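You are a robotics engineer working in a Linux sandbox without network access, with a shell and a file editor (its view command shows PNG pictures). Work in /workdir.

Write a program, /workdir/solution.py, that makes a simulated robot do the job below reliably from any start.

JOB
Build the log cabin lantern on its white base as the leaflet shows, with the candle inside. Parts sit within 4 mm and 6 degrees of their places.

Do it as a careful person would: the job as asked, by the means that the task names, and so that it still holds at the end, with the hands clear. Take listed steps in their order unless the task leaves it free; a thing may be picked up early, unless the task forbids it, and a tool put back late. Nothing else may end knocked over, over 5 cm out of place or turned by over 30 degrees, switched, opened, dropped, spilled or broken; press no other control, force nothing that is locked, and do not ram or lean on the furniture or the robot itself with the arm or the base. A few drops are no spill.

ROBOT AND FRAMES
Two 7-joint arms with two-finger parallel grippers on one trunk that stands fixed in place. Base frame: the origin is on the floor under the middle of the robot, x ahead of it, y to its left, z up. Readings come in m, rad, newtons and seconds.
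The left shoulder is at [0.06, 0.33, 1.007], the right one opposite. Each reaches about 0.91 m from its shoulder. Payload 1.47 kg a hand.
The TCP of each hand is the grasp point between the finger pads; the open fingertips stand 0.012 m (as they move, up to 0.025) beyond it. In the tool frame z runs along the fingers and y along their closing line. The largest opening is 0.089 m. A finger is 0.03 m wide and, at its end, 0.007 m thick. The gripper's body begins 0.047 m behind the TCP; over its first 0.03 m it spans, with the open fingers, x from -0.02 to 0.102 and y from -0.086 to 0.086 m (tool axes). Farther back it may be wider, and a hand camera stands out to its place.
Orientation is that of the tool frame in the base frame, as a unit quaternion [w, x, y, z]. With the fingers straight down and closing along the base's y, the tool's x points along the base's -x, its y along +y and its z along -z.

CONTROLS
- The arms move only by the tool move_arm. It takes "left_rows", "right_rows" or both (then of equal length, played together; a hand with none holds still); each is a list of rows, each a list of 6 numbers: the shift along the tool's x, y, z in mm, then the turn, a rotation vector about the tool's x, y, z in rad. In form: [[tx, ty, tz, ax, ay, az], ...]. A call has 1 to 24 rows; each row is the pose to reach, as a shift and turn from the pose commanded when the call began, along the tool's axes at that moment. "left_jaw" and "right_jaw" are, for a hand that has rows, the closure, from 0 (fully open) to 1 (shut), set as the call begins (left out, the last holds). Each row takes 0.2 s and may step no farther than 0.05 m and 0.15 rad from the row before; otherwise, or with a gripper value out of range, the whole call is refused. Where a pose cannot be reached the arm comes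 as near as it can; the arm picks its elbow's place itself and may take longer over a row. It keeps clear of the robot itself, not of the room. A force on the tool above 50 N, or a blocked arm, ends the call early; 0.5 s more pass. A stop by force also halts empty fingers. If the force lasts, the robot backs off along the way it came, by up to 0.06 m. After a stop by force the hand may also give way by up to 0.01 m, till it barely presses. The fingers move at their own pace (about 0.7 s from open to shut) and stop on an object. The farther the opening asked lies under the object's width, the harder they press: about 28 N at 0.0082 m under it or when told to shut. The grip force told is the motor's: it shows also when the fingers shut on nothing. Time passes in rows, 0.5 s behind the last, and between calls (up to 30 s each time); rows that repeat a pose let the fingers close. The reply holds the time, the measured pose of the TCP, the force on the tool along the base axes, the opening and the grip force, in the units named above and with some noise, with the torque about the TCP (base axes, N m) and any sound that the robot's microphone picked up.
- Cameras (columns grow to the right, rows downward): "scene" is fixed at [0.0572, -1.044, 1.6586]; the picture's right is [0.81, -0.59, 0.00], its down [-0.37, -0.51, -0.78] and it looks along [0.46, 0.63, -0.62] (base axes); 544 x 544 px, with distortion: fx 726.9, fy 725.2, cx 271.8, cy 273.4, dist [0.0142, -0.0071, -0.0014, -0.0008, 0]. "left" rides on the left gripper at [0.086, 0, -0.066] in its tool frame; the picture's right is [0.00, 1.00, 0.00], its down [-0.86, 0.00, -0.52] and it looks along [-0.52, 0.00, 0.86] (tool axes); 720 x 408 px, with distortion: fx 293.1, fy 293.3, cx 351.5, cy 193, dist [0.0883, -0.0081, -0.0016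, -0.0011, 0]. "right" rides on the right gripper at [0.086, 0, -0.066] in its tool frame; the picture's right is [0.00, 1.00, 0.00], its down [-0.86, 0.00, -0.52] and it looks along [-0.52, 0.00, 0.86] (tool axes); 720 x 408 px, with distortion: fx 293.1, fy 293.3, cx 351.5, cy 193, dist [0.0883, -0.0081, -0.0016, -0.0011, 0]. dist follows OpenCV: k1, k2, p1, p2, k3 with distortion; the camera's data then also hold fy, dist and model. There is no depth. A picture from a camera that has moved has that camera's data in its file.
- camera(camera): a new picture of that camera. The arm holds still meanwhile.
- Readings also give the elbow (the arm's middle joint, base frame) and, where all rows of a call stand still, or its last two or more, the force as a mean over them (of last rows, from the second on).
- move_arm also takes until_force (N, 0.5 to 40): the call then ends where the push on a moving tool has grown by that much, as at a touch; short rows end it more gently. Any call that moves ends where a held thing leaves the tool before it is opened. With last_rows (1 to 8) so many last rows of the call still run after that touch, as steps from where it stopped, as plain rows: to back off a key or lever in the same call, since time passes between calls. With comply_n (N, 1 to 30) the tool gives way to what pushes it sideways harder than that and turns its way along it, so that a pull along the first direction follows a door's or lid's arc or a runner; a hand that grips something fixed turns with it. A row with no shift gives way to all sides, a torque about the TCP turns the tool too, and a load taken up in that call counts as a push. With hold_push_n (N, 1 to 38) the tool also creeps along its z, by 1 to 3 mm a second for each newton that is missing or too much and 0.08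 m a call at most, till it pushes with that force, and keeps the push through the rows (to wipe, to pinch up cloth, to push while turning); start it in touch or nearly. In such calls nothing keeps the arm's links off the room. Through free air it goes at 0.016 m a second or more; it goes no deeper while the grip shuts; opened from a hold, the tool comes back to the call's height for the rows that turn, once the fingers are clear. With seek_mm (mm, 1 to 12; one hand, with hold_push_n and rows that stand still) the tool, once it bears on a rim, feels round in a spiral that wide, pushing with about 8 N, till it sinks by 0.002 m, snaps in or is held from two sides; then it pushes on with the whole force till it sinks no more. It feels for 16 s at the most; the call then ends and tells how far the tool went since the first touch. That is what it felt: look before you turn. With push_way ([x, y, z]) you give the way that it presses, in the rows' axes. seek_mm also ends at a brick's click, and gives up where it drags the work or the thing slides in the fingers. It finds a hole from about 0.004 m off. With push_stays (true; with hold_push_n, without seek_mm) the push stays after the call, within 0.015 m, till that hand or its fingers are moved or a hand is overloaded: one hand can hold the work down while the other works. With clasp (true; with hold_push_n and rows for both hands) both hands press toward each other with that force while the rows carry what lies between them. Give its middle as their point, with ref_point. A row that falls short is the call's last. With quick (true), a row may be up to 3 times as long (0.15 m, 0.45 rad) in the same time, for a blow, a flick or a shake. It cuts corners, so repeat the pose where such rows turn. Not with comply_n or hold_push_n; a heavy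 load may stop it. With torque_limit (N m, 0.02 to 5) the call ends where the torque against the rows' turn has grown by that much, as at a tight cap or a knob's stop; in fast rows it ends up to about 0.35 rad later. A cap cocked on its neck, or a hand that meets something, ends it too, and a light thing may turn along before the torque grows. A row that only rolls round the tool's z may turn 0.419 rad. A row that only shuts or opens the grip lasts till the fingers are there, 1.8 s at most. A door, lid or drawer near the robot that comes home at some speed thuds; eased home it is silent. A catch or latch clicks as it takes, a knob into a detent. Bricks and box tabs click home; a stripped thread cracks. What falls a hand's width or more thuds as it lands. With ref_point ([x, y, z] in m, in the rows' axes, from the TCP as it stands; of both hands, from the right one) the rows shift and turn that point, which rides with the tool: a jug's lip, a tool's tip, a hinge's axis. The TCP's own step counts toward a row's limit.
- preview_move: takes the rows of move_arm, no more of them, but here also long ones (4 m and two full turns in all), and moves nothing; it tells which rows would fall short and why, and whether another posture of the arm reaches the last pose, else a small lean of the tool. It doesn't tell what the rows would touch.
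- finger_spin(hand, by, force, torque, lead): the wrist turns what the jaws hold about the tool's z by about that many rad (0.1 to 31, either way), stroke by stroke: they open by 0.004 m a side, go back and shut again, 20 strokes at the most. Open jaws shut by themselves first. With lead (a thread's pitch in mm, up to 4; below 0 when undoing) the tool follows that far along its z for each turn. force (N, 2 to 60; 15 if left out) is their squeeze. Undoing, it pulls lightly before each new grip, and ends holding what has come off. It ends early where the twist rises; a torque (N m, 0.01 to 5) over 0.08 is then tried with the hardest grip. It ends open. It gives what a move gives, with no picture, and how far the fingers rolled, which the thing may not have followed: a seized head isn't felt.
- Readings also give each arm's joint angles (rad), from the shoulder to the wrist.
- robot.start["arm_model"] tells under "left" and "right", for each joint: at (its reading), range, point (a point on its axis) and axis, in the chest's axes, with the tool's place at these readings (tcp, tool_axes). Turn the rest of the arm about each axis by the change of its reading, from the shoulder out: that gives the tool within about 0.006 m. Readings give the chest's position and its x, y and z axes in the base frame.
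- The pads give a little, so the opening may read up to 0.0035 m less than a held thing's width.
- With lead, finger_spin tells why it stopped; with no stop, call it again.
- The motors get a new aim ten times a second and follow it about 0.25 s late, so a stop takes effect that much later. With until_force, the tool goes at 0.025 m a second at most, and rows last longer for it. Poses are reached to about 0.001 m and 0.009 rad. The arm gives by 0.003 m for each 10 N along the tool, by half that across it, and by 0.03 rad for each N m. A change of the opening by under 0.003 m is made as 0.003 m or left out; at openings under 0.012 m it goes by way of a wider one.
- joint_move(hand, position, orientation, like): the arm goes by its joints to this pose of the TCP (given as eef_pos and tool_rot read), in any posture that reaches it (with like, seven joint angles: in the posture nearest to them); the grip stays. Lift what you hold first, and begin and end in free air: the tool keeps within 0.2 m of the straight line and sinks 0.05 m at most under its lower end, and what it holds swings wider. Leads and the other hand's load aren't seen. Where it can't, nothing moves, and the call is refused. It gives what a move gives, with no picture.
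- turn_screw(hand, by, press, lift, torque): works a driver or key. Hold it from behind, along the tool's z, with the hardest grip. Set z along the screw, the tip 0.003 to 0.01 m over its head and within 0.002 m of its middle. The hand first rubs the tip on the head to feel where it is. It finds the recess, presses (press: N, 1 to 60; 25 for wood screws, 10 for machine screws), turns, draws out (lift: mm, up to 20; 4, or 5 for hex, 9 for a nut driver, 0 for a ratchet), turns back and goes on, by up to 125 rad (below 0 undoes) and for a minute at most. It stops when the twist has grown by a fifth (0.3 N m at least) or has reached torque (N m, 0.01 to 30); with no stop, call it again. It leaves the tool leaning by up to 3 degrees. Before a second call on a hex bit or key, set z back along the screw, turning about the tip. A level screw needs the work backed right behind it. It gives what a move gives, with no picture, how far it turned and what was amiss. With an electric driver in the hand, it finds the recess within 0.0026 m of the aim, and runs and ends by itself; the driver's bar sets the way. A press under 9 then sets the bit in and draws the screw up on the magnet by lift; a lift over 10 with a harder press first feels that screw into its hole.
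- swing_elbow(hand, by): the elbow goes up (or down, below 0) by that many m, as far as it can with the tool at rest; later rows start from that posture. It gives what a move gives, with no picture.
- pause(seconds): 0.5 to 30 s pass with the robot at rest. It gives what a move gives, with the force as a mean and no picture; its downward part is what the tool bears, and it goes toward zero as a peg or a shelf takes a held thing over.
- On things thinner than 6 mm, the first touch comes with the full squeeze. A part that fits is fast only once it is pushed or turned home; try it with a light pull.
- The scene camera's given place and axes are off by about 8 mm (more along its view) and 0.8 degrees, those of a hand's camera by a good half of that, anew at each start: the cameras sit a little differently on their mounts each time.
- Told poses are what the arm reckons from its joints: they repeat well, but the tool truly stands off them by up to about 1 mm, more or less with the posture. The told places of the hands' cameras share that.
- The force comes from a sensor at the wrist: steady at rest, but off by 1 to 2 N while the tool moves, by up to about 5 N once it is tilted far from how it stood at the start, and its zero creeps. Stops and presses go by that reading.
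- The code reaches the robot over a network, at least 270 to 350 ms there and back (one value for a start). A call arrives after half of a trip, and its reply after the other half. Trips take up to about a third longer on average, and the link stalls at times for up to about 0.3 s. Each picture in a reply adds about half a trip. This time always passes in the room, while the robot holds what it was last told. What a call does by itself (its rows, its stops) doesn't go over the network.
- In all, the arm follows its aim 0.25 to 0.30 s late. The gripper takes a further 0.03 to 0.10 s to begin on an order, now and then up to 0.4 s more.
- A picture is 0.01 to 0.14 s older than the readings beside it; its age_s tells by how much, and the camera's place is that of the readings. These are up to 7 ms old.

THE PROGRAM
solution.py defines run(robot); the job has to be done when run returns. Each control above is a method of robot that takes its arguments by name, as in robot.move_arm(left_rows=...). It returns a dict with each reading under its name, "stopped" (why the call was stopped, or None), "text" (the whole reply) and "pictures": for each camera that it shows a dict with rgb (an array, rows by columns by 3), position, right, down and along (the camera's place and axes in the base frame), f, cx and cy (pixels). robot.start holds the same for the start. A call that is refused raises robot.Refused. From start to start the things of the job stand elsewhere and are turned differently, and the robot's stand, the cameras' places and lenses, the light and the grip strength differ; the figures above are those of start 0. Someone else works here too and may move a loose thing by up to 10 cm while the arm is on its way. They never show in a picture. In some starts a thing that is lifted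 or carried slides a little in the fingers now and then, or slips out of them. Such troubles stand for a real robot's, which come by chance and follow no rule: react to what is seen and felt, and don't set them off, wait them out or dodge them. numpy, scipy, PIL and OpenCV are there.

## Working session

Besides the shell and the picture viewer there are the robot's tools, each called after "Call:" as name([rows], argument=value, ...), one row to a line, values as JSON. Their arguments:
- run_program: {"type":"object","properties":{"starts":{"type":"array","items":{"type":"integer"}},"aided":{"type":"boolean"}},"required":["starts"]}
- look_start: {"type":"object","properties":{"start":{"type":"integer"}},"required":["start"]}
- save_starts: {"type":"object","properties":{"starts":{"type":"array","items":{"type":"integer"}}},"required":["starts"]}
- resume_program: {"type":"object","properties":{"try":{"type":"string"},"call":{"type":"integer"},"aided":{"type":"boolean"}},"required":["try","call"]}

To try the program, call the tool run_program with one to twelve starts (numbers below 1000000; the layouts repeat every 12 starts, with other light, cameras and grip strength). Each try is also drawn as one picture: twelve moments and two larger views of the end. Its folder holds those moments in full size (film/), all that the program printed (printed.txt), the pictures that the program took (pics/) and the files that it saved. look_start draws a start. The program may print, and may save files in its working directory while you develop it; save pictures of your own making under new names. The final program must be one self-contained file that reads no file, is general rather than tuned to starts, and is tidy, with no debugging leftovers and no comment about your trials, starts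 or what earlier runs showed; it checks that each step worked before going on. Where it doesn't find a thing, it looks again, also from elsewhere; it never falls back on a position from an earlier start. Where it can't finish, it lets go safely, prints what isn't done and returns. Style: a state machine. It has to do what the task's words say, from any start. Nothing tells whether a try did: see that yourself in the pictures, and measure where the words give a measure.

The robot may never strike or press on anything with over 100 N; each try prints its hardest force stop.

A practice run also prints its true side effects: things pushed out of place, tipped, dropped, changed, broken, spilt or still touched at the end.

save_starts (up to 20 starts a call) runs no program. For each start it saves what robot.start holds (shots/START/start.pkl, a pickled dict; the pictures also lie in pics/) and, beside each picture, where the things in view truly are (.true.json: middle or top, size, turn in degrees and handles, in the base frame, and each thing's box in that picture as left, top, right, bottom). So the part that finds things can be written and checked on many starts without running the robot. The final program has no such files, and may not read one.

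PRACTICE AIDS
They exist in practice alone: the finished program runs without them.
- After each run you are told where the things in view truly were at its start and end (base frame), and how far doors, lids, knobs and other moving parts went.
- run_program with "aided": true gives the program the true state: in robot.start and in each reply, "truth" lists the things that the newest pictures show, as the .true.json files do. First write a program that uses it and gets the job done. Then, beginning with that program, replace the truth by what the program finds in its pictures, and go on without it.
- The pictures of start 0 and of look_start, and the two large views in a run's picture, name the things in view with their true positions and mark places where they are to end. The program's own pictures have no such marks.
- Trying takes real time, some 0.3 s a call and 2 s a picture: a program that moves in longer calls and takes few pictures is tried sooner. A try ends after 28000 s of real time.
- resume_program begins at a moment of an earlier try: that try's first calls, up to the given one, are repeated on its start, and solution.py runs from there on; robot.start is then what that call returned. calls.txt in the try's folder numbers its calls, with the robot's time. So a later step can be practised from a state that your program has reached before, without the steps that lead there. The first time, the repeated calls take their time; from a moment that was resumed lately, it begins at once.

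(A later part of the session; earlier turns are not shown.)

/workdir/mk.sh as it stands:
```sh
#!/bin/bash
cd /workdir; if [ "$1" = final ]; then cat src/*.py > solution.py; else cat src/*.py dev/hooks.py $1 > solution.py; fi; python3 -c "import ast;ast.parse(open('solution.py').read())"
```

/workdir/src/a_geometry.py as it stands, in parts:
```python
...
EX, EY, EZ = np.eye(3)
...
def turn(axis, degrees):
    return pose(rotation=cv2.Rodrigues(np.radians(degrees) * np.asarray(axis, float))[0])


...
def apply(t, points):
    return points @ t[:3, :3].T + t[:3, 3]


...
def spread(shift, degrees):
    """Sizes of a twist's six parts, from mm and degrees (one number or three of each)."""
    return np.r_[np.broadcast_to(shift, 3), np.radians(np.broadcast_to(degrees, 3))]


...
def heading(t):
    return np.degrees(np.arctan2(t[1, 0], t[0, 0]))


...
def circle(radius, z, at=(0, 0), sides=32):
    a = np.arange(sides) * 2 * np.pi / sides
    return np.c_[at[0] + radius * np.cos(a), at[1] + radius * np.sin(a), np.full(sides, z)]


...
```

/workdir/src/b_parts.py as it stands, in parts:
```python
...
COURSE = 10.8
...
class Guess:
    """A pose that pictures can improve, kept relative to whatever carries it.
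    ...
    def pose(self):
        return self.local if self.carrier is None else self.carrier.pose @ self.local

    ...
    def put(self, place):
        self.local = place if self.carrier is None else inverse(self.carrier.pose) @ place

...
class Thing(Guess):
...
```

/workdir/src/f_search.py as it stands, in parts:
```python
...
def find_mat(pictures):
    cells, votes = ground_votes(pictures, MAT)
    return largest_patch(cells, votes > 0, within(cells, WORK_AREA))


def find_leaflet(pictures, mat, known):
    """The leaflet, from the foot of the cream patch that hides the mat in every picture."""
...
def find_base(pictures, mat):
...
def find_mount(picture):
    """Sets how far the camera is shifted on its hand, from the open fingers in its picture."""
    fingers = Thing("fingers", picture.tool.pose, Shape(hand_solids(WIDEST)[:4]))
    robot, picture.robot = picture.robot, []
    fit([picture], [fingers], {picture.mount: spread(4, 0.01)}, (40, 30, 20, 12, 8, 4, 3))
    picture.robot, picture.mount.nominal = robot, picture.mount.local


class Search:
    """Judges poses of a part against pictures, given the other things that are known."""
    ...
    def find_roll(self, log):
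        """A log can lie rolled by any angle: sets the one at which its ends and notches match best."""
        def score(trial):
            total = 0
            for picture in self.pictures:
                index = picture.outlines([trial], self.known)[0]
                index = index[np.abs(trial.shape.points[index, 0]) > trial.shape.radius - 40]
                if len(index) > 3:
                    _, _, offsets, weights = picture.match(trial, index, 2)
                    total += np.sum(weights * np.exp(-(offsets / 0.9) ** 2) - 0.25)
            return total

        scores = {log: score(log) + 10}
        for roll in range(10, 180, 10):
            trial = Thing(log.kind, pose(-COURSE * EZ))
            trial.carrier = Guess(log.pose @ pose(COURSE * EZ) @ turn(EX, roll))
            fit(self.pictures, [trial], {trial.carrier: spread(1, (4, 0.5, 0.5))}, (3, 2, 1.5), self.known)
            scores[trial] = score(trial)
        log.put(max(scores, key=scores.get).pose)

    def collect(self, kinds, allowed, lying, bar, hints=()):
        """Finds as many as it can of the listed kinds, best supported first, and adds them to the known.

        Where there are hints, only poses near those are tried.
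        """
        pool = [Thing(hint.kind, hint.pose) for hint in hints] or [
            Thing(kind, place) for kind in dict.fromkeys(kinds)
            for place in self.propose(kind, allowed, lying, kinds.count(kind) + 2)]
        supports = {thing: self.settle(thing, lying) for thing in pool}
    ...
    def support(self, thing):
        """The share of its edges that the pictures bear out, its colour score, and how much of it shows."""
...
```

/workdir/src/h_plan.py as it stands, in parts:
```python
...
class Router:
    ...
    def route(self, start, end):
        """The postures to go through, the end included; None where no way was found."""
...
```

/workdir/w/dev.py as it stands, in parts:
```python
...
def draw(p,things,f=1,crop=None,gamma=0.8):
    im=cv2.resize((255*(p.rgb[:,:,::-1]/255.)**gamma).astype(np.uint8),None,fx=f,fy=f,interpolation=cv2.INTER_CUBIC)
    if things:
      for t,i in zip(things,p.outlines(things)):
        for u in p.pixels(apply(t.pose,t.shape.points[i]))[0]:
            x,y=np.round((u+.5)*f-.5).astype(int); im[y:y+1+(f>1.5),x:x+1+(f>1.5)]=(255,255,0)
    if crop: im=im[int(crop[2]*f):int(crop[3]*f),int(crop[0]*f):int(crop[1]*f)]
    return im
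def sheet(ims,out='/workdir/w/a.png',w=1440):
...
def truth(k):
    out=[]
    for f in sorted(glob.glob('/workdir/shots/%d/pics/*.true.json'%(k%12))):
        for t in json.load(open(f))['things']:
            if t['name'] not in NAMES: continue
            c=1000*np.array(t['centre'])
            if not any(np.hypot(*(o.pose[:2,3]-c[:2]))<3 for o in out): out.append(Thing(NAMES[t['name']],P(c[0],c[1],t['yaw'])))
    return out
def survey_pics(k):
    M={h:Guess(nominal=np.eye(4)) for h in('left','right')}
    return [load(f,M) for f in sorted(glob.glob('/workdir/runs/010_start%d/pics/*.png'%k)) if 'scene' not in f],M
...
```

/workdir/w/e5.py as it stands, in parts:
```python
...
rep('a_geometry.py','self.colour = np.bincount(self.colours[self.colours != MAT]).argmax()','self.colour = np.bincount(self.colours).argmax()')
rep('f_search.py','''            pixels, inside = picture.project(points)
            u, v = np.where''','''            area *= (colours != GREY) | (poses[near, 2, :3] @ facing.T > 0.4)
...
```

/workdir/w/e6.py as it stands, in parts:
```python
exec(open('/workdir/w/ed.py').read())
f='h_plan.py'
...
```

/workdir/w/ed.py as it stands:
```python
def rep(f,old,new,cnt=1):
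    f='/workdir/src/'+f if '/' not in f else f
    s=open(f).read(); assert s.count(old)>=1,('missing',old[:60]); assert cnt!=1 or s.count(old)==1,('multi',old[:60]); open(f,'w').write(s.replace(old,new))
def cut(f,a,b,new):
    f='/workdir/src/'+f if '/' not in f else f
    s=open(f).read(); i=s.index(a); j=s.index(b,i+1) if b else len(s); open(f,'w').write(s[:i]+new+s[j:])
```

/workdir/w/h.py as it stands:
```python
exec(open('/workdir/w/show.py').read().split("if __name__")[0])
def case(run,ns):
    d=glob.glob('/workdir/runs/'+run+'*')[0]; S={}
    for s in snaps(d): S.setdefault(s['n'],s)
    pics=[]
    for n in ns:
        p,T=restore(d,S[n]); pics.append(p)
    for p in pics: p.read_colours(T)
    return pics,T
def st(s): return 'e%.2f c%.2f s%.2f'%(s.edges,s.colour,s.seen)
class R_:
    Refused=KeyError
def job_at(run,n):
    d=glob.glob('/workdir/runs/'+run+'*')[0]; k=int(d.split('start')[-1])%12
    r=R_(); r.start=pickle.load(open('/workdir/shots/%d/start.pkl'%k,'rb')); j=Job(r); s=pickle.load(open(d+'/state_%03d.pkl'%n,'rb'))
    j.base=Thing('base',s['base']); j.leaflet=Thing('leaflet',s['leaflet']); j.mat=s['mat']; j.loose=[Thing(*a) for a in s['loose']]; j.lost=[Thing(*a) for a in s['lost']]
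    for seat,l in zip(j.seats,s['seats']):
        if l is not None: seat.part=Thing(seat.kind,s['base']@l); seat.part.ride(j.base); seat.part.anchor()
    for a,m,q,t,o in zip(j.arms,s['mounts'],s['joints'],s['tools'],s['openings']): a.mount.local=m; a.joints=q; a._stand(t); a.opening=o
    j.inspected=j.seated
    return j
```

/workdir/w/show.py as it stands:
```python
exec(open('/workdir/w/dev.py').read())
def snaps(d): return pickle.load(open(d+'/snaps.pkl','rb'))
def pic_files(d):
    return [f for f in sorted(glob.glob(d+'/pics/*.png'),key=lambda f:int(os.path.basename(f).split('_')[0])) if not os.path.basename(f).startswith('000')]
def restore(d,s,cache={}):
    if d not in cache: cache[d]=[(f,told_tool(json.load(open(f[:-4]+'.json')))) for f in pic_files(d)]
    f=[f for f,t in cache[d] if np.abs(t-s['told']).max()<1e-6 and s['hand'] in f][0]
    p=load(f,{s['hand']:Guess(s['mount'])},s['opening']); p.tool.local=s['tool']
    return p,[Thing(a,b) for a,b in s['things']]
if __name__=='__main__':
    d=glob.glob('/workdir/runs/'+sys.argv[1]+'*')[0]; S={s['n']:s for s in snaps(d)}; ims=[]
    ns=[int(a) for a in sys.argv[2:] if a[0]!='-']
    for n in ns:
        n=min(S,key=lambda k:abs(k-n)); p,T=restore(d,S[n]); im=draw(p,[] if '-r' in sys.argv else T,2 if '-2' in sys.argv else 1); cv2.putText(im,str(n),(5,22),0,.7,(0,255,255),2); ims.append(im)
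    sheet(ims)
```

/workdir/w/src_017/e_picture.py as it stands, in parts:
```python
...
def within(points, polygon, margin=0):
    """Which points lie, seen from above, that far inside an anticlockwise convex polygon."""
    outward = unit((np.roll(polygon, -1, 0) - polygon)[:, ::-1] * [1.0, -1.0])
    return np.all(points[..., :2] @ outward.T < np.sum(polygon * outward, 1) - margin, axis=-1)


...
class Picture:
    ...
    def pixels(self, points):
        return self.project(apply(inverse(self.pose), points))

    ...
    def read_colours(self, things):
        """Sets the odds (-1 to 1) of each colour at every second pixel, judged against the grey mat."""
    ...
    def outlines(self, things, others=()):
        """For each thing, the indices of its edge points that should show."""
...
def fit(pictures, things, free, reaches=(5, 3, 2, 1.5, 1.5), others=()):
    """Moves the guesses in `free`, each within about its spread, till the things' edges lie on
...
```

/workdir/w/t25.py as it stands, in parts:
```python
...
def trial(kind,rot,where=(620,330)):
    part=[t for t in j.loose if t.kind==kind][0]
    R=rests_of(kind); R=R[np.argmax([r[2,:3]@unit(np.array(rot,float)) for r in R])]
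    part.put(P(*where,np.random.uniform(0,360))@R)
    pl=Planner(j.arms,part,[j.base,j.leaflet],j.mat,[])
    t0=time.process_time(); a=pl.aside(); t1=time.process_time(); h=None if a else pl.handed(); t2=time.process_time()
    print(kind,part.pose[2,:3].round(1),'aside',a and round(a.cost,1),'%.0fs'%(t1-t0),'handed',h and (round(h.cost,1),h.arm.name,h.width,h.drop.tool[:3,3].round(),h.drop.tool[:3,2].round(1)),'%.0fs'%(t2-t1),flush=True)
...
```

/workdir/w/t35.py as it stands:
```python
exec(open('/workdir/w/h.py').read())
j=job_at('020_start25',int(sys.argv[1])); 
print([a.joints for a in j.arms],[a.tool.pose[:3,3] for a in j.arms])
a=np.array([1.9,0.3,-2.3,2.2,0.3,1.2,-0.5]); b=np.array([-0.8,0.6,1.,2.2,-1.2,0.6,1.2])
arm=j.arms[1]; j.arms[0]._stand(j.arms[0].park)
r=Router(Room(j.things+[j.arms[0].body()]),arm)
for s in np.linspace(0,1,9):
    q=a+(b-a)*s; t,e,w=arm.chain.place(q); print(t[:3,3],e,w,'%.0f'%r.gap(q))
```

```bash
cd /workdir; cat w/t10.py
```

```text
exec(open('/workdir/w/dev.py').read())
out={}
for k in map(int,sys.argv[1:]):
    t0=time.process_time()
    V,M=survey_pics(k)
    for v in V: v.read_colours([])
    find_mount(V[3]); find_mount(V[6])
    mat=find_mat(V); T=truth(k)
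    base=find_base(V,mat)
    free={m:spread((.1,.1,.5),.5) for m in M.values()}; free[base]=spread((8,8,.3),(.05,.05,3))
    fit(V,[base],free,(6,5,4,3,2))
    free.update({v.tool:spread(.7,.08) for v in V}); 
    leaf=find_leaflet(V,mat,[base]); foot=apply(leaf.pose,np.array([(10,-215,0),(400,-215,0),(400,215,0),(10,215,0)]))[:,:2]
    ok=lambda x:within(x,mat)&~within(x,foot)
    se=Search(V,[base,leaf])
    print(k,'t%.1f'%(time.process_time()-t0),end=' ')
    kinds=['board','board','gable','gable','ridge','dark log','dark log']+['pale log']*4+['short log']*4+['tree','tree','candle','chimney']
    for bar in(.55,.55,.55,.5,.5):
        for t in se.collect(kinds,ok,'upright',bar): kinds.remove(t.kind)
        print('left',len(kinds),end=' ')
        B=[t for t in se.known if t is not leaf]
        free.update({b:spread((2,2,.1),(.05,.05,2)) for b in B}); free.update({m:spread((.3,.3,.5),.5) for m in M.values()})
        fit(V,B,free,(4,3,2,1.5)); se=Search(V,se.known)
        if not kinds: break
    e=[min([np.linalg.norm(o.pose[:3,3]-t.pose[:3,3]) for t in B if o.kind==t.kind]+[999]) for o in T]
    print(kinds,'maxerr %.1f t%.1f'%(max(e),time.process_time()-t0),*[tw(inverse(m.nominal)@m.local) for m in M.values()],np.array([v.tool.pose[2,3]-v.tool.carrier.pose[2,3] for v in V]).round(1))
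    out[k]=({h:M[h].local for h in M},[v.tool.local for v in V],[(b.kind,b.pose) for b in se.known],mat)
pickle.dump(out,open('w/sur_%s.pkl'%sys.argv[1],'wb'))
```

```bash
cd /workdir; cat > w/t38.py <<'E'
exec(open('/workdir/w/dev.py').read())
for k in map(int,sys.argv[1:]):
    t0=time.process_time()
    V,M=survey_pics(k)
    for v in V: v.read_colours([])
    find_mount(V[3]); find_mount(V[6])
    mat=find_mat(V); T=truth(k)
    base=find_base(V,mat)
    free={m:spread((.1,.1,.5),.5) for m in M.values()}; free[base]=spread((8,8,.3),(.05,.05,3))
    fit(V,[base],free,(6,5,4,3,2))
    free.update({v.tool:spread(.7,.08) for v in V}); 
    leaf=find_leaflet(V,mat,[base]); foot=apply(leaf.pose,np.array([(10,-215,0),(400,-215,0),(400,215,0),(10,215,0)]))[:,:2]
    ok=lambda x:within(x,mat)&~within(x,foot)
    se=Search(V,[base]); u=se.support(leaf); print(k,leaf.pose[:2,3].round(),'e%.2f'%u.edges,end=' ')
    se=Search(V,[base,leaf])
    kinds=['board','board','gable','gable','ridge','dark log','dark log']+['pale log']*4+['short log']*4+['tree','tree','candle','chimney']
    for bar in(.55,.55,.55,.55):
        for t in se.collect(kinds,ok,'upright',bar): kinds.remove(t.kind)
        B=[t for t in se.known if t is not leaf]
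        free.update({b:spread((2,2,.1),(.05,.05,2)) for b in B}); free.update({m:spread((.3,.3,.5),.5) for m in M.values()})
        fit(V,B,free,(4,3,2,1.5)); se=Search(V,se.known)
        if not kinds: break
    e=[min([np.linalg.norm(o.middle-t.middle) for t in B if o.kind==t.kind]+[999]) for o in T]
    print(kinds,'maxerr %.1f t%.1f'%(max(e),time.process_time()-t0),[(t.kind,t.pose[2,:3]) for t in B if t.pose[2,2]<.999],flush=True)
E
export OMP_NUM_THREADS=1; (python3 w/t38.py 12 13 14 15 16 17 > w/o1.txt & python3 w/t38.py 18 19 20 21 22 23 > w/o2.txt; wait); cat w/o1.txt w/o2.txt; cat >> w/t35.py <<'E'
t0=time.process_time(); print(r.route(a,b),time.process_time()-t0)
E
python3 w/t35.py 99 | tail -1
```

```text
12 [876.  69.] e0.59 [] maxerr 1.9 t21.8 [('pale log', array([0.01, 0.05, 1.  ])), ('dark log', array([-0.01,  0.05, -1.  ]))]
13 [932. 218.] e0.30 ['tree'] maxerr 1.7 t23.8 []
14 [876. 238.] e0.53 [] maxerr 1.5 t21.3 [('dark log', array([-0.  ,  0.05,  1.  ])), ('pale log', array([ 0.  ,  0.05, -1.  ]))]
15 [927.  65.] e0.50 ['tree'] maxerr 1.7 t23.1 [('dark log', array([-0.  ,  0.05, -1.  ])), ('pale log', array([-0.  ,  0.05,  1.  ])), ('short log', array([-0.  ,  0.06, -1.  ]))]
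16 [935. 119.] e0.44 [] maxerr 1.7 t23.2 [('dark log', array([-0.  ,  0.05, -1.  ])), ('pale log', array([-0.  , -0.03, -1.  ]))]
17 [901. 138.] e0.60 [] maxerr 1.5 t21.4 [('pale log', array([-0.  , -0.01, -1.  ])), ('dark log', array([-0.  ,  0.06,  1.  ]))]
18 [933.  93.] e0.09 [] maxerr 1.2 t21.3 []
19 [920.  72.] e0.49 [] maxerr 2.0 t22.1 [('pale log', array([-0.  ,  0.05, -1.  ]))]
20 [930. 182.] e0.41 [] maxerr 1.5 t18.9 [('pale log', array([ 0.  , -0.05,  1.  ]))]
21 [967.  29.] e0.50 [] maxerr 1.2 t19.7 [('pale log', array([0.  , 0.07, 1.  ]))]
22 [891. 120.] e0.58 [] maxerr 1.4 t22.0 [('dark log', array([-0.  ,  0.06,  1.  ])), ('pale log', array([ 0.  ,  0.05, -1.  ]))]
23 [952.  80.] e0.47 [] maxerr 1.3 t20.5 [('pale log', array([-0.  ,  0.06, -1.  ])), ('dark log', array([-0.  ,  0.08, -1.  ]))]
[array([ 0.66,  0.29, -0.48,  1.78, -0.39,  1.54,  0.37]), array([-1.11,  0.5 ,  1.41,  2.19, -0.94,  0.78,  0.99]), array([-0.8,  0.6,  1. ,  2.2, -1.2,  0.6,  1.2])] 1.2420024349999998
```

```bash
cd /workdir; python3 - <<'E'
exec(open('/workdir/w/ed.py').read())
cut('f_search.py','''        scores = {log: score(log) + 10}''','''    def collect(''','''        trials = [log]
        for roll in range(0, 180, 10):
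            trials.append(Thing(log.kind, pose(-COURSE * EZ)))
            axis = trials[-1].carrier = Guess(log.pose @ pose(COURSE * EZ) @ turn(EX, roll))
            fit(self.pictures, trials[-1:], {axis: spread(1, (4, 0.5, 0.5))}, (3, 2, 1.5), self.known)
        alike = np.array([abs(trial.pose[:3, 2] @ log.pose[:3, 2]) > 0.99 for trial in trials])
        best = np.argmax([score(trial) for trial in trials] + 8 * alike)
        if not alike[best]:
            log.put(trials[best].pose)

''')
E
cat > w/t39.py <<'E'
exec(open('/workdir/w/dev.py').read())
ims=[]
for k in map(int,sys.argv[1:]):
    V,M=survey_pics(k)
    for v in V: v.read_colours([])
    find_mount(V[3]); find_mount(V[6])
    mat=find_mat(V); base=find_base(V,mat)
    free={m:spread((.1,.1,.5),.5) for m in M.values()}; free[base]=spread((8,8,.3),(.05,.05,3))
    fit(V,[base],free,(6,5,4,3,2))
    leaf=find_leaflet(V,mat,[base]); print(leaf.pose[:2,3],heading(leaf.pose))
    for i in (1,2,3):
        im=draw(V[i],[],1)
        for u in V[i].pixels(apply(leaf.pose,leaf.shape.points[V[i].outlines([leaf])[0]]))[0]: cv2.circle(im,tuple(u.round().astype(int)),1,(0,0,255))
        ims.append(cv2.resize(im,None,fx=2/3,fy=2/3,interpolation=cv2.INTER_AREA))
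sheet(ims)
E
python3 w/t39.py 13 18
```

```text
[931.73 218.37] -14.213568169205235
[932.68  93.47] -12.556083359687342
```

View /workdir/w/a.png

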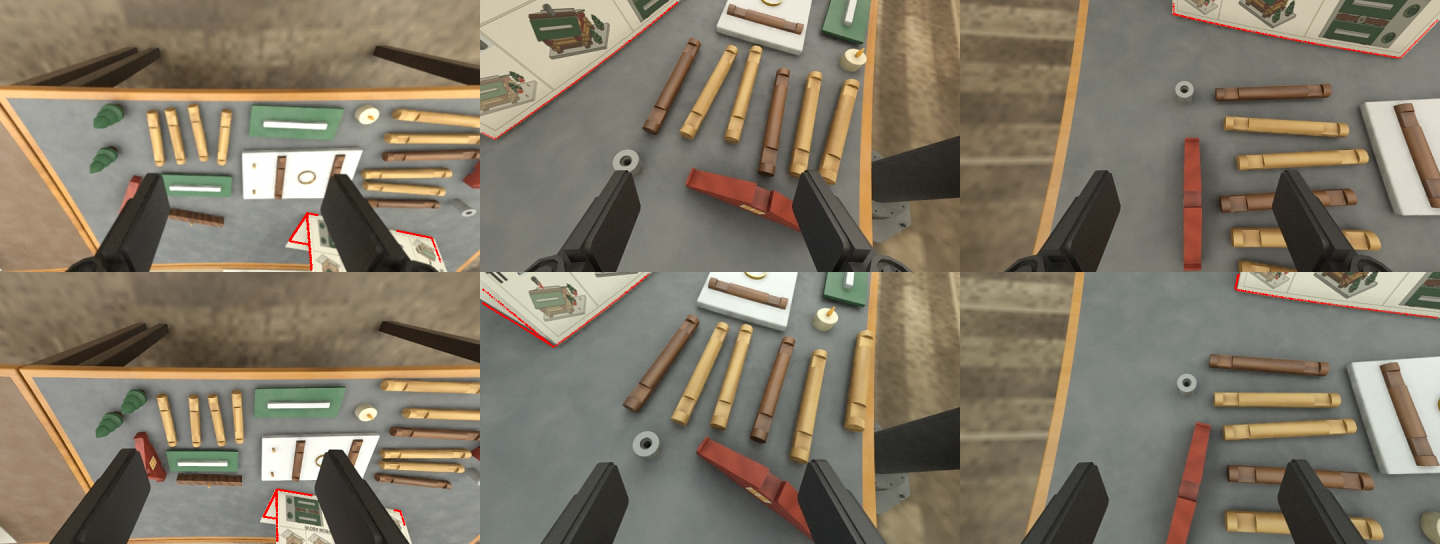

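```bash
cd /workdir; cat > w/t40.py <<'E'
exec(open('/workdir/w/h.py').read())
for run,ns,kind,near in (('020_start29',[107,109,111],'short log',(608,-341,750)),('020_start30',[146,148,150],'pale log',(651,257,750)),('020_start25',[68,70,72],'dark log',(812,252,750))):
    pics,T=case(run,ns); T=[t for t in T if not(t.kind==kind and np.linalg.norm(t.middle-near)<20)]
    for p in pics: p.read_colours(T)
    for lying in('upright','fallen'):
        f=Search(pics,T).collect([kind],lambda p:np.ones(p.shape[:-1],bool),lying,.55)
        print(run,lying,[(t.middle,np.degrees(np.arctan2(t.pose[2,1],t.pose[2,2])).round(),st(Search(pics,T).support(t))) for t in f])
E
python3 w/t40.py; ./mk.sh
```

```text
020_start29 upright []
020_start29 fallen []
020_start30 upright []
020_start30 fallen []
020_start25 upright [(array([811.9 , 252.13, 750.79]), -0.0, 'e0.76 c0.87 s3.00')]
020_start25 fallen [(array([811.87, 252.16, 750.89]), 178.0, 'e0.75 c0.87 s3.00')]
```

```bash
cd /workdir; sed -i 's/lambda p:np.ones(p.shape\[:-1\],bool)/job_at(run,{"9":111,"0":150,"5":72}[run[-1]]).on_mat/' w/t40.py; python3 w/t40.py
```

```text
020_start29 upright [(array([ 608.32, -341.76,  751.37]), 81.0, 'e0.65 c0.88 s3.00')]
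020_start29 fallen [(array([ 608.31, -341.79,  751.43]), -99.0, 'e0.65 c0.89 s3.00')]
020_start30 upright [(array([651.11, 257.27, 750.87]), 141.0, 'e0.68 c0.88 s3.00')]
020_start30 fallen [(array([651.07, 257.29, 750.94]), 39.0, 'e0.68 c0.86 s3.00')]
020_start25 upright [(array([811.9 , 252.13, 750.79]), -0.0, 'e0.76 c0.87 s3.00')]
020_start25 fallen [(array([811.87, 252.16, 750.89]), 178.0, 'e0.75 c0.87 s3.00')]
```

Call:
run_program(starts=[29,30,34,24,26,28,31,32])

```text
start 29: the program ran to its end; ended at 1018 s after 463 calls; force stops 0; side effects: none; picture: runs/021_start29/film.png
truly, at the start (base frame, m): cabin base middle [0.716, -0.031, 0.755], turned -87.0 degrees; battery candle middle [0.586, 0.087, 0.758], turned -88.0 degrees; long dark log middle [0.646, 0.253, 0.751], turned -85.0 degrees; long dark log middle [0.816, 0.274, 0.751], turned -92.0 degrees; short log middle [0.6, -0.24, 0.751], turned 0.0 degrees; short log middle [0.575, -0.302, 0.751], turned 2.0 degrees; long pale log middle [0.532, 0.245, 0.751], turned -101.0 degrees; long pale log middle [0.697, 0.235, 0.751], turned -90.0 degrees; short log middle [0.606, -0.36, 0.751], turned -4.0 degrees; short log middle [0.606, -0.407, 0.751], turned -3.0 degrees; long pale log middle [0.593, 0.24, 0.751], turned -87.0 degrees; long pale log middle [0.745, 0.239, 0.751], turned -90.0 degrees; gable middle [0.603, 0.399, 0.773], turned -14.0 degrees; gable middle [0.763, -0.511, 0.773], turned -18.0 degrees; ridge beam middle [0.918, -0.303, 0.76], turned -56.0 degrees; roof board middle [0.559, -0.103, 0.751], turned -84.0 degrees
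truly, at the end (base frame, m): cabin base middle [0.716, -0.031, 0.755], turned -87.0 degrees; battery candle middle [0.716, -0.006, 0.774], turned -86.0 degrees; long dark log middle [0.765, -0.004, 0.767], turned -87.0 degrees; long dark log middle [0.665, -0.008, 0.767], turned -87.0 degrees; short log middle [0.712, 0.064, 0.778], turned 2.0 degrees; long pale log middle [0.765, -0.003, 0.81], turned -87.0 degrees; long pale log middle [0.765, -0.004, 0.789], turned -87.0 degrees; short log middle [0.719, -0.076, 0.778], turned 2.0 degrees; short log middle [0.719, -0.075, 0.8], turned 2.0 degrees; long pale log middle [0.665, -0.007, 0.81], turned -87.0 degrees; long pale log middle [0.666, -0.008, 0.789], turned -87.0 degrees; gable middle [0.712, 0.065, 0.844], turned 3.0 degrees; gable middle [0.719, -0.075, 0.844], turned 3.0 degrees; ridge beam middle [0.715, -0.005, 0.881], turned -87.0 degrees; roof board middle [0.667, -0.008, 0.857], turned -87.0 degrees; roof board middle [0.763, -0.003, 0.857], turned -87.0 degrees
The lantern is built.

start 30: the program ran to its end; ended at 1026 s after 451 calls; force stops 0; side effects: none; picture: runs/021_start30/film.png
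truly, at the start (base frame, m): cabin base middle [0.738, -0.025, 0.755], turned -87.0 degrees; battery candle middle [0.581, 0.064, 0.758], turned -101.0 degrees; long dark log middle [0.64, 0.238, 0.751], turned -93.0 degrees; long dark log middle [0.815, 0.259, 0.751], turned -96.0 degrees; short log middle [0.6, -0.238, 0.751], turned 4.0 degrees; short log middle [0.609, -0.29, 0.751], turned 7.0 degrees; long pale log middle [0.513, 0.171, 0.751], turned -93.0 degrees; long pale log middle [0.707, 0.24, 0.751], turned -87.0 degrees; short log middle [0.612, -0.347, 0.751], turned -3.0 degrees; short log middle [0.61, -0.415, 0.751], turned 1.0 degrees; long pale log middle [0.584, 0.244, 0.751], turned -92.0 degrees; long pale log middle [0.754, 0.253, 0.751], turned -91.0 degrees; gable middle [0.631, 0.388, 0.773], turned -15.0 degrees; gable middle [0.737, -0.481, 0.773], turned 9.0 degrees; ridge beam middle [0.829, -0.323, 0.76], turned -93.0 degrees; roof board middle [0.555, -0.1, 0.751], turned -89.0 degrees
truly, at the end (base frame, m): cabin base middle [0.738, -0.025, 0.755], turned -87.0 degrees; long dark log middle [0.787, 0.002, 0.767], turned -87.0 degrees; long dark log middle [0.687, -0.003, 0.767], turned -87.0 degrees; short log middle [0.734, 0.07, 0.778], turned 3.0 degrees; long pale log middle [0.687, -0.002, 0.81], turned -87.0 degrees; long pale log middle [0.687, -0.002, 0.789], turned -87.0 degrees; short log middle [0.734, 0.07, 0.8], turned 3.0 degrees; long pale log middle [0.787, 0.002, 0.789], turned -87.0 degrees; long pale log middle [0.787, 0.002, 0.81], turned -87.0 degrees; gable middle [0.733, 0.07, 0.844], turned 3.0 degrees; gable middle [0.74, -0.07, 0.844], turned 3.0 degrees; ridge beam middle [0.736, 0.001, 0.881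], turned -87.0 degrees; roof board middle [0.785, 0.002, 0.857], turned -87.0 degrees; roof board middle [0.689, -0.003, 0.857], turned -87.0 degrees; chimney middle [0.736, 0.001, 0.905], turned -84.0 degrees; fir tree middle [0.792, -0.137, 0.797], turned -104.0 degrees
The lantern is built.

start 34: the program ran to its end; ended at 1010 s after 456 calls; force stops 0; side effects: none; picture: runs/021_start34/film.png
truly, at the start (base frame, m): cabin base middle [0.707, -0.03, 0.755], turned -90.0 degrees; battery candle middle [0.521, 0.09, 0.758], turned -88.0 degrees; long dark log middle [0.657, 0.231, 0.751], turned -89.0 degrees; long dark log middle [0.803, 0.232, 0.751], turned -84.0 degrees; short log middle [0.606, -0.229, 0.751], turned -8.0 degrees; short log middle [0.59, -0.286, 0.751], turned -5.0 degrees; long pale log middle [0.538, 0.226, 0.751], turned -96.0 degrees; long pale log middle [0.697, 0.235, 0.751], turned -90.0 degrees; short log middle [0.602, -0.364, 0.751], turned -2.0 degrees; short log middle [0.603, -0.412, 0.751], turned -2.0 degrees; long pale log middle [0.59, 0.238, 0.751], turned -89.0 degrees; long pale log middle [0.751, 0.235, 0.751], turned -90.0 degrees; gable middle [0.598, 0.402, 0.773], turned -23.0 degrees; gable middle [0.749, -0.511, 0.773], turned 11.0 degrees; ridge beam middle [0.877, -0.289, 0.76], turned -67.0 degrees; roof board middle [0.557, -0.082, 0.751], turned -91.0 degrees
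truly, at the end (base frame, m): cabin base middle [0.707, -0.03, 0.755], turned -90.0 degrees; battery candle middle [0.707, -0.005, 0.774], turned -88.0 degrees; long dark log middle [0.757, -0.005, 0.767], turned -90.0 degrees; long dark log middle [0.657, -0.005, 0.767], turned -90.0 degrees; short log middle [0.707, 0.065, 0.778], turned 0.0 degrees; short log middle [0.708, -0.075, 0.778], turned 0.0 degrees; long pale log middle [0.657, -0.005, 0.81], turned -89.0 degrees; long pale log middle [0.757, -0.005, 0.789], turned -90.0 degrees; short log middle [0.707, 0.065, 0.8], turned 0.0 degrees; short log middle [0.708, -0.074, 0.8], turned -1.0 degrees; long pale log middle [0.757, -0.004, 0.81], turned -89.0 degrees; long pale log middle [0.657, -0.004, 0.789], turned -90.0 degrees; gable middle [0.707, 0.066, 0.844], turned 0.0 degrees; gable middle [0.709, -0.075, 0.844], turned 1.0 degrees; ridge beam middle [0.707, -0.004, 0.881], turned -89.0 degrees; roof board middle [0.66, -0.004, 0.858], turned -89.0 degrees
The lantern is built.

start 24: the program ran to its end; ended at 1037 s after 468 calls; force stops 0; side effects: none; picture: runs/021_start24/film.png
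truly, at the start (base frame, m): cabin base middle [0.71, -0.048, 0.755], turned -88.0 degrees; battery candle middle [0.553, 0.07, 0.758], turned -73.0 degrees; long dark log middle [0.65, 0.216, 0.751], turned -95.0 degrees; long dark log middle [0.792, 0.249, 0.751], turned -91.0 degrees; short log middle [0.579, -0.231, 0.751], turned -1.0 degrees; short log middle [0.583, -0.29, 0.751], turned -2.0 degrees; long pale log middle [0.534, 0.221, 0.751], turned -83.0 degrees; long pale log middle [0.702, 0.228, 0.751], turned -89.0 degrees; short log middle [0.594, -0.353, 0.751], turned 10.0 degrees; short log middle [0.584, -0.41, 0.751], turned -1.0 degrees; long pale log middle [0.589, 0.235, 0.751], turned -90.0 degrees; long pale log middle [0.747, 0.216, 0.751], turned -89.0 degrees; gable middle [0.643, 0.364, 0.773], turned 3.0 degrees; gable middle [0.766, -0.523, 0.773], turned 20.0 degrees; ridge beam middle [0.918, -0.34, 0.76], turned -83.0 degrees; roof board middle [0.542, -0.084, 0.751], turned -88.0 degrees
truly, at the end (base frame, m): cabin base middle [0.71, -0.048, 0.755], turned -88.0 degrees; long dark log middle [0.759, -0.021, 0.767], turned -88.0 degrees; long dark log middle [0.659, -0.024, 0.767], turned -88.0 degrees; short log middle [0.707, 0.047, 0.778], turned 2.0 degrees; short log middle [0.711, -0.093, 0.778], turned 2.0 degrees; long pale log middle [0.759, -0.021, 0.789], turned -88.0 degrees; long pale log middle [0.659, -0.024, 0.81], turned -89.0 degrees; short log middle [0.71, -0.093, 0.8], turned 1.0 degrees; long pale log middle [0.759, -0.022, 0.81], turned -89.0 degrees; long pale log middle [0.659, -0.024, 0.789], turned -89.0 degrees; gable middle [0.708, 0.048, 0.844], turned 1.0 degrees; gable middle [0.711, -0.093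, 0.844], turned 1.0 degrees; ridge beam middle [0.709, -0.022, 0.881], turned -89.0 degrees; roof board middle [0.757, -0.022, 0.857], turned -89.0 degrees; roof board middle [0.661, -0.023, 0.857], turned -89.0 degrees; chimney middle [0.709, -0.022, 0.905], turned -110.0 degrees
The lantern is built.

start 26: the program ran to its end; ended at 1277 s after 593 calls; force stops 0; side effects: none; picture: runs/021_start26/film.png
truly, at the start (base frame, m): cabin base middle [0.726, -0.054, 0.755], turned -89.0 degrees; battery candle middle [0.583, 0.059, 0.758], turned -90.0 degrees; long dark log middle [0.639, 0.21, 0.751], turned -96.0 degrees; long dark log middle [0.807, 0.208, 0.751], turned -89.0 degrees; short log middle [0.582, -0.236, 0.751], turned 4.0 degrees; short log middle [0.579, -0.308, 0.751], turned -1.0 degrees; long pale log middle [0.522, 0.244, 0.751], turned -83.0 degrees; long pale log middle [0.709, 0.222, 0.751], turned -91.0 degrees; short log middle [0.6, -0.35, 0.751], turned 0.0 degrees; short log middle [0.593, -0.419, 0.751], turned 1.0 degrees; long pale log middle [0.586, 0.248, 0.751], turned -88.0 degrees; long pale log middle [0.755, 0.249, 0.751], turned -91.0 degrees; gable middle [0.629, 0.396, 0.773], turned -17.0 degrees; gable middle [0.746, -0.498, 0.773], turned -1.0 degrees; ridge beam middle [0.845, -0.361, 0.76], turned -112.0 degrees; roof board middle [0.553, -0.086, 0.751], turned -90.0 degrees
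truly, at the end (base frame, m): cabin base middle [0.726, -0.054, 0.755], turned -89.0 degrees; battery candle middle [0.724, -0.029, 0.774], turned -89.0 degrees; long dark log middle [0.776, -0.028, 0.767], turned -89.0 degrees; long dark log middle [0.676, -0.031, 0.767], turned -89.0 degrees; short log middle [0.725, 0.041, 0.778], turned 1.0 degrees; short log middle [0.724, 0.041, 0.8], turned 1.0 degrees; long pale log middle [0.775, -0.029, 0.81], turned -89.0 degrees; long pale log middle [0.676, -0.03, 0.789], turned -89.0 degrees; short log middle [0.728, -0.099, 0.778], turned 2.0 degrees; short log middle [0.727, -0.099, 0.8], turned 1.0 degrees; long pale log middle [0.776, -0.028, 0.789], turned -89.0 degrees; long pale log middle [0.675, -0.03, 0.81], turned -89.0 degrees; gable middle [0.724, 0.041, 0.844], turned 1.0 degrees; gable middle [0.727, -0.099, 0.844], turned 1.0 degrees; ridge beam middle [0.725, -0.029, 0.881], turned -89.0 degrees; roof board middle [0.773, -0.028, 0.857], turned -89.0 degrees
The lantern is built.

start 28: the program ran to its end; ended at 977 s after 450 calls; force stops 0; side effects: none; picture: runs/021_start28/film.png
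truly, at the start (base frame, m): cabin base middle [0.717, -0.036, 0.755], turned -91.0 degrees; battery candle middle [0.53, 0.078, 0.758], turned -102.0 degrees; long dark log middle [0.653, 0.235, 0.751], turned -87.0 degrees; long dark log middle [0.822, 0.265, 0.751], turned -82.0 degrees; short log middle [0.601, -0.228, 0.751], turned 9.0 degrees; short log middle [0.575, -0.28, 0.751], turned 1.0 degrees; long pale log middle [0.546, 0.215, 0.751], turned -92.0 degrees; long pale log middle [0.706, 0.234, 0.751], turned -90.0 degrees; short log middle [0.6, -0.338, 0.751], turned 12.0 degrees; short log middle [0.596, -0.405, 0.751], turned -3.0 degrees; long pale log middle [0.597, 0.237, 0.751], turned -95.0 degrees; long pale log middle [0.751, 0.235, 0.751], turned -90.0 degrees; gable middle [0.606, 0.37, 0.773], turned -4.0 degrees; gable middle [0.843, -0.51, 0.773], turned -11.0 degrees; ridge beam middle [0.916, -0.255, 0.76], turned -109.0 degrees; roof board middle [0.551, -0.084, 0.751], turned -90.0 degrees
truly, at the end (base frame, m): cabin base middle [0.717, -0.036, 0.755], turned -91.0 degrees; battery candle middle [0.717, -0.011, 0.774], turned -103.0 degrees; long dark log middle [0.768, -0.012, 0.767], turned -91.0 degrees; long dark log middle [0.668, -0.01, 0.767], turned -91.0 degrees; short log middle [0.72, 0.06, 0.778], turned -1.0 degrees; short log middle [0.717, -0.081, 0.778], turned -2.0 degrees; long pale log middle [0.768, -0.012, 0.789], turned -92.0 degrees; long pale log middle [0.668, -0.011, 0.81], turned -91.0 degrees; short log middle [0.717, -0.081, 0.8], turned -1.0 degrees; long pale log middle [0.768, -0.011, 0.81], turned -91.0 degrees; long pale log middle [0.668, -0.009, 0.789], turned -91.0 degrees; gable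 middle [0.72, 0.059, 0.844], turned -1.0 degrees; gable middle [0.717, -0.082, 0.844], turned -1.0 degrees; ridge beam middle [0.718, -0.011, 0.881], turned -91.0 degrees; roof board middle [0.766, -0.012, 0.857], turned -91.0 degrees; roof board middle [0.67, -0.009, 0.857], turned -91.0 degrees
The lantern is built.

start 31: the program ran to its end; ended at 1016 s after 458 calls; force stops 0; side effects: none; picture: runs/021_start31/film.png
truly, at the start (base frame, m): cabin base middle [0.721, -0.065, 0.755], turned -91.0 degrees; battery candle middle [0.575, 0.059, 0.758], turned -71.0 degrees; long dark log middle [0.654, 0.218, 0.751], turned -92.0 degrees; long dark log middle [0.819, 0.198, 0.751], turned -104.0 degrees; short log middle [0.572, -0.244, 0.751], turned -4.0 degrees; short log middle [0.6, -0.295, 0.751], turned 0.0 degrees; long pale log middle [0.545, 0.224, 0.751], turned -90.0 degrees; long pale log middle [0.698, 0.235, 0.751], turned -90.0 degrees; short log middle [0.594, -0.35, 0.751], turned 5.0 degrees; short log middle [0.596, -0.416, 0.751], turned 2.0 degrees; long pale log middle [0.593, 0.234, 0.751], turned -93.0 degrees; long pale log middle [0.75, 0.241, 0.751], turned -85.0 degrees; gable middle [0.601, 0.397, 0.773], turned -5.0 degrees; gable middle [0.759, -0.495, 0.773], turned -5.0 degrees; ridge beam middle [0.877, -0.295, 0.76], turned -69.0 degrees; roof board middle [0.553, -0.09, 0.751], turned -94.0 degrees
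truly, at the end (base frame, m): cabin base middle [0.721, -0.065, 0.755], turned -91.0 degrees; long dark log middle [0.672, -0.038, 0.767], turned -91.0 degrees; long dark log middle [0.772, -0.041, 0.767], turned -91.0 degrees; short log middle [0.721, -0.109, 0.778], turned -1.0 degrees; long pale log middle [0.773, -0.041, 0.789], turned -91.0 degrees; long pale log middle [0.674, -0.04, 0.81], turned -91.0 degrees; short log middle [0.722, -0.11, 0.8], turned -1.0 degrees; long pale log middle [0.774, -0.042, 0.81], turned -91.0 degrees; long pale log middle [0.673, -0.039, 0.789], turned -91.0 degrees; gable middle [0.726, 0.03, 0.844], turned -1.0 degrees; gable middle [0.723, -0.11, 0.844], turned -1.0 degrees; ridge beam middle [0.724, -0.039, 0.881], turned -91.0 degrees; roof board middle [0.773, -0.04, 0.857], turned -91.0 degrees; roof board middle [0.676, -0.039, 0.857], turned -91.0 degrees; chimney middle [0.724, -0.039, 0.905], turned -72.0 degrees; fir tree middle [0.767, -0.181, 0.797], turned -88.0 degrees
The lantern is built.

start 32: the program ran to its end; ended at 1065 s after 468 calls; force stops 0; side effects: none; picture: runs/021_start32/film.png
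truly, at the start (base frame, m): cabin base middle [0.721, -0.05, 0.755], turned -92.0 degrees; battery candle middle [0.562, 0.072, 0.758], turned -109.0 degrees; long dark log middle [0.654, 0.257, 0.751], turned -87.0 degrees; long dark log middle [0.863, 0.173, 0.751], turned -87.0 degrees; short log middle [0.594, -0.235, 0.751], turned 1.0 degrees; short log middle [0.61, -0.301, 0.751], turned -7.0 degrees; long pale log middle [0.528, 0.223, 0.751], turned -87.0 degrees; long pale log middle [0.704, 0.243, 0.751], turned -87.0 degrees; short log middle [0.582, -0.358, 0.751], turned -4.0 degrees; short log middle [0.601, -0.411, 0.751], turned -4.0 degrees; long pale log middle [0.604, 0.222, 0.751], turned -94.0 degrees; long pale log middle [0.761, 0.224, 0.751], turned -95.0 degrees; gable middle [0.632, 0.396, 0.773], turned -6.0 degrees; gable middle [0.764, -0.498, 0.773], turned -18.0 degrees; ridge beam middle [0.879, -0.287, 0.76], turned -66.0 degrees; roof board middle [0.549, -0.074, 0.751], turned -96.0 degrees
truly, at the end (base frame, m): cabin base middle [0.721, -0.05, 0.755], turned -92.0 degrees; long dark log middle [0.772, -0.028, 0.767], turned -92.0 degrees; long dark log middle [0.673, -0.023, 0.767], turned -93.0 degrees; short log middle [0.72, -0.096, 0.778], turned -2.0 degrees; short log middle [0.726, 0.044, 0.778], turned -3.0 degrees; long pale log middle [0.672, -0.024, 0.789], turned -92.0 degrees; long pale log middle [0.672, -0.023, 0.81], turned -92.0 degrees; short log middle [0.719, -0.096, 0.8], turned -3.0 degrees; long pale log middle [0.772, -0.028, 0.789], turned -92.0 degrees; long pale log middle [0.772, -0.028, 0.81], turned -92.0 degrees; gable middle [0.726, 0.045, 0.844], turned -2.0 degrees; gable middle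 [0.72, -0.095, 0.844], turned -2.0 degrees; ridge beam middle [0.723, -0.025, 0.881], turned -92.0 degrees; roof board middle [0.771, -0.027, 0.857], turned -92.0 degrees; roof board middle [0.675, -0.022, 0.857], turned -92.0 degrees; chimney middle [0.723, -0.025, 0.905], turned -69.0 degrees
The lantern is built.
```

```bash
cd /workdir; cp -r src w/src_021; python3 w/sum.py 021_ -q | cut -c1-150 | head -130
```

```text
== 021_start24 1037 467  The lantern is built.
     216 91 lose short log [ 582.4 -291.3 739.9]
     216 91 see short log e0.79 c0.87 s1.00 moved [ 0.4 0. 0.1 -0. 0. -0.1] LOST short log
     226 96 REFUSED joint_move it found no way there; nothing moved
     232 98 gather fallen [('short log', ([ 556.5, -274.9, 750.7]), ([0., 0., 1.]), 'e0.73 c0.93')]
     330 144 see pale log e0.83 c0.65 s0.72 moved [ 1. 0.1 -0.9 -0.8 -3.3 -0.2] 
     679 304 see ridge e0.61 c0.66 s0.74 moved [-0.1 1. 0.6 3.7 -0.1 -0.3] 
   worst seat 1.5 inspected 1.6
== 021_start26 1276 592  The lantern is built.
     356 164 BASE [0. 0. 0. 0. 0. 0.]
     376 171 join r 0 [ 665. -232. 837.6] F [-2.2 4.2 1.2] w0.0 stopped (right hand): the held thing left the tool; the commanded pose is now the meas
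     376 171 DROPPED
     390 178 gather fallen [('short log', ([ 655.8, -271.3, 755.7]), ([0.1, 0.3, 0.9]), 'e0.55 c0.92')]
     396 179 REFUSED joint_move it found no way there; nothing moved
      heights 4.5 4.7 4.6 4.6 4.6  455 202  short log 
      heights 4.9 4.8 4.8 4.7 4.7  486 215  short log 
     486 215 PUT_BACK
     501 222 lose short log [ 656.9 -270.3 747.2]
     514 229 gather piled [('short log', ([ 655.8, -273.5, 757. ]), ([0.1, 0.2, 1. ]), 'e0.78 c0.89')]
     514 229 lose chimney [802.8 421.5 740. ]
     553 247 gather upright [('chimney', ([804.1, 422.6, 758.2]), ([-0., -0., 1.]), 'e0.72 c0.63')]
     694 316 move l 6 [755.5 252.7 806.7] F [ 0. -0.5 0.6] w0.0 stopped in row 6 (left hand): the held thing left the tool; the commanded pose is now 
     694 316 DROPPED
     708 323 gather upright [('pale log', ([725.3, 256.7, 750.9]), ([-0. , 0.6, 0.8]), 'e0.68 c0.90')]
     729 333 see pale log e0.60 c0.70 s0.85 moved [-1. -1.3 -0.9 -3.8 0.2 -0.4] 
      heights 2.1 0.7  742 338  pale log [
     817 374 see gable e0.81 c0.78 s0.98 moved [ 0.5 -0.1 -4.9 0.3 -0.5 0. ] 
    1020 469 see board e0.74 c0.44 s0.97 moved [-1.9 8.3 0.1 -0. 0.5 3.6] 
    1105 511 see tree e0.31 c0.67 s0.74 moved [ -1.1 -1.2 -0.6 -10.1 3.5 0.1] 
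    1109 512 move r 13 [ 773. -183.7 853.4] F [ 0.4 -1. -0.1] w25.5 stopped in row 10 (right hand): the force on the tool changed by as much as was as
    1109 513 see tree e0.28 c0.78 s0.73 moved [-2. -3.9 -5. -9.3 3.6 0.5] 
    1112 514 move r 8 [ 771.2 -188.3 852. ] F [ 0.2 -0.5 -0.3] w25.5 stopped in row 6 (right hand): the force on the tool changed by as much as was as
    1112 515 see tree e0.38 c0.77 s0.74 moved [-0.5 -1.2 0.9 -0.9 0.3 0. ] 
    1115 516 move r 6 [ 771.3 -188.6 852.2] F [ 0. -0.2 0. ] w25.5 stopped in row 4 (right hand): the force on the tool changed by as much as was aske
    1115 517 see tree e0.37 c0.75 s0.75 moved [-0.5 -1.2 1.5 -0.7 0.3 0.1] 
    1117 518 move r 6 [ 771.6 -188.7 852.2] F [ 0.1 -0.7 -0.2] w25.5 stopped in row 4 (right hand): the force on the tool changed by as much as was as
    1117 519 see tree e0.35 c0.78 s0.75 moved [-0.5 -1.2 1.1 -0.8 0.3 0. ] 
    1120 520 move r 6 [ 771.2 -187.6 852.3] F [ 0.1 -0.6 -0.1] w25.5 stopped in row 4 (right hand): the force on the tool changed by as much as was as
    1120 520 PUT_BACK
    1122 522 see tree e0.39 c0.74 s0.75 moved [-0.4 -1.2 1.9 -0.7 0.3 0. ] 
    1131 526 see tree e0.57 c0.87 s1.00 moved [-1. 5.1 -0.1 -0. 0.1 -0.1] 
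    1131 526 lose tree [ 607.5 -495.1 739.4]
    1143 533 gather upright [('tree', ([ 607.3, -495.5, 780.9]), ([0., 0., 1.]), 'e0.69 c0.78')]
   worst seat 1.7 inspected 1.7
== 021_start28  976 450  The lantern is built.
      heights 9.6 8.5 -0.8  940 437  tree [ 591
   worst seat 1.0 inspected 1.7
== 021_start29 1017 462  The lantern is built.
     20 9 REFUSED joint_move it found no way there; nothing moved
      heights 1.9 -0.8  153  58  dark log [
     214 89 see short log e0.89 c0.84 s0.83 moved [-45.2 -10.2 0.2 0.2 0. -0.5] 
      heights 4.1 0.9  573 259  gable [601
     656 298 see ridge e0.73 c0.57 s0.42 moved [ 1.7 1.2 -3.1 2.6 -1.3 -0.3] 
      heights -3.0  664 301  ridge [ 91
   worst seat 1.4 inspected 1.6
== 021_start30 1025 450  The lantern is built.
     0 0 REFUSED joint_move it found no way there; nothing moved
   worst seat 1.3 inspected 1.7
== 021_start31 1016 458  The lantern is built.
     129 47 see dark log e0.33 c0.36 s0.67 moved [16.3 24.9 -0.1 -0.3 0.1 -0.5] 
     168 67 see dark log e0.32 c0.40 s0.92 moved [12.7 -0.6 -0.1 -0.2 -0.1 -0.1] 
     170 69 see dark log e0.82 c0.60 s0.86 moved [24.2 0.1 -0.3 -0.1 0. 0. ] 
     653 293 see ridge e0.48 c0.69 s0.53 moved [ 0.3 -2. 0.4 -4.5 0.7 -0. ] 
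      heights -2.1  661 296  ridge [ 87
      heights 1.9 1.8 1.4  945 429  chimney [8
   worst seat 1.0 inspected 1.0
== 021_start32 1064 468  The lantern is built.
     431 192 lose board [549.3 -75.3 739.3]
     431 192 see short log e0.86 c0.41 s0.99 moved [-0. -0.5 0.2 -0. 0.1 -0. ] LOST board
     458 205 gather upright [('board', ([549.3, -74.9, 750.8]), ([-0., -0., 1.]), 'e0.76 c0.82')]
     891 397 see board e0.70 c0.55 s0.64 moved [ 0.1 0.3 -3.2 -0.2 0.8 0.1] 
   worst seat 1.3 inspected 1.5
== 021_start34 1010 456  The lantern is built.
      heights -2.2  173  71  dark log [
      heights 10.2 9.6 -0.1  973 443  tree [ 546
   worst seat 1.3 inspected 1.6
```

```bash
cd /workdir; ls runs/021_start31 | grep -v state_; ls runs/021_start31/film; ls runs/021_start31/pics | tail -4
```

```text
calls.txt
film
film.png
log.txt
pics
printed.txt
snaps.pkl
solution.py
00_0s.png
01_41s.png
02_97s.png
03_145s.png
04_180s.png
05_253s.png
06_319s.png
07_450s.png
08_559s.png
09_783s.png
10_915s.png
11_1016s.png
503_right.json
503_right.png
507_right.json
507_right.png
```

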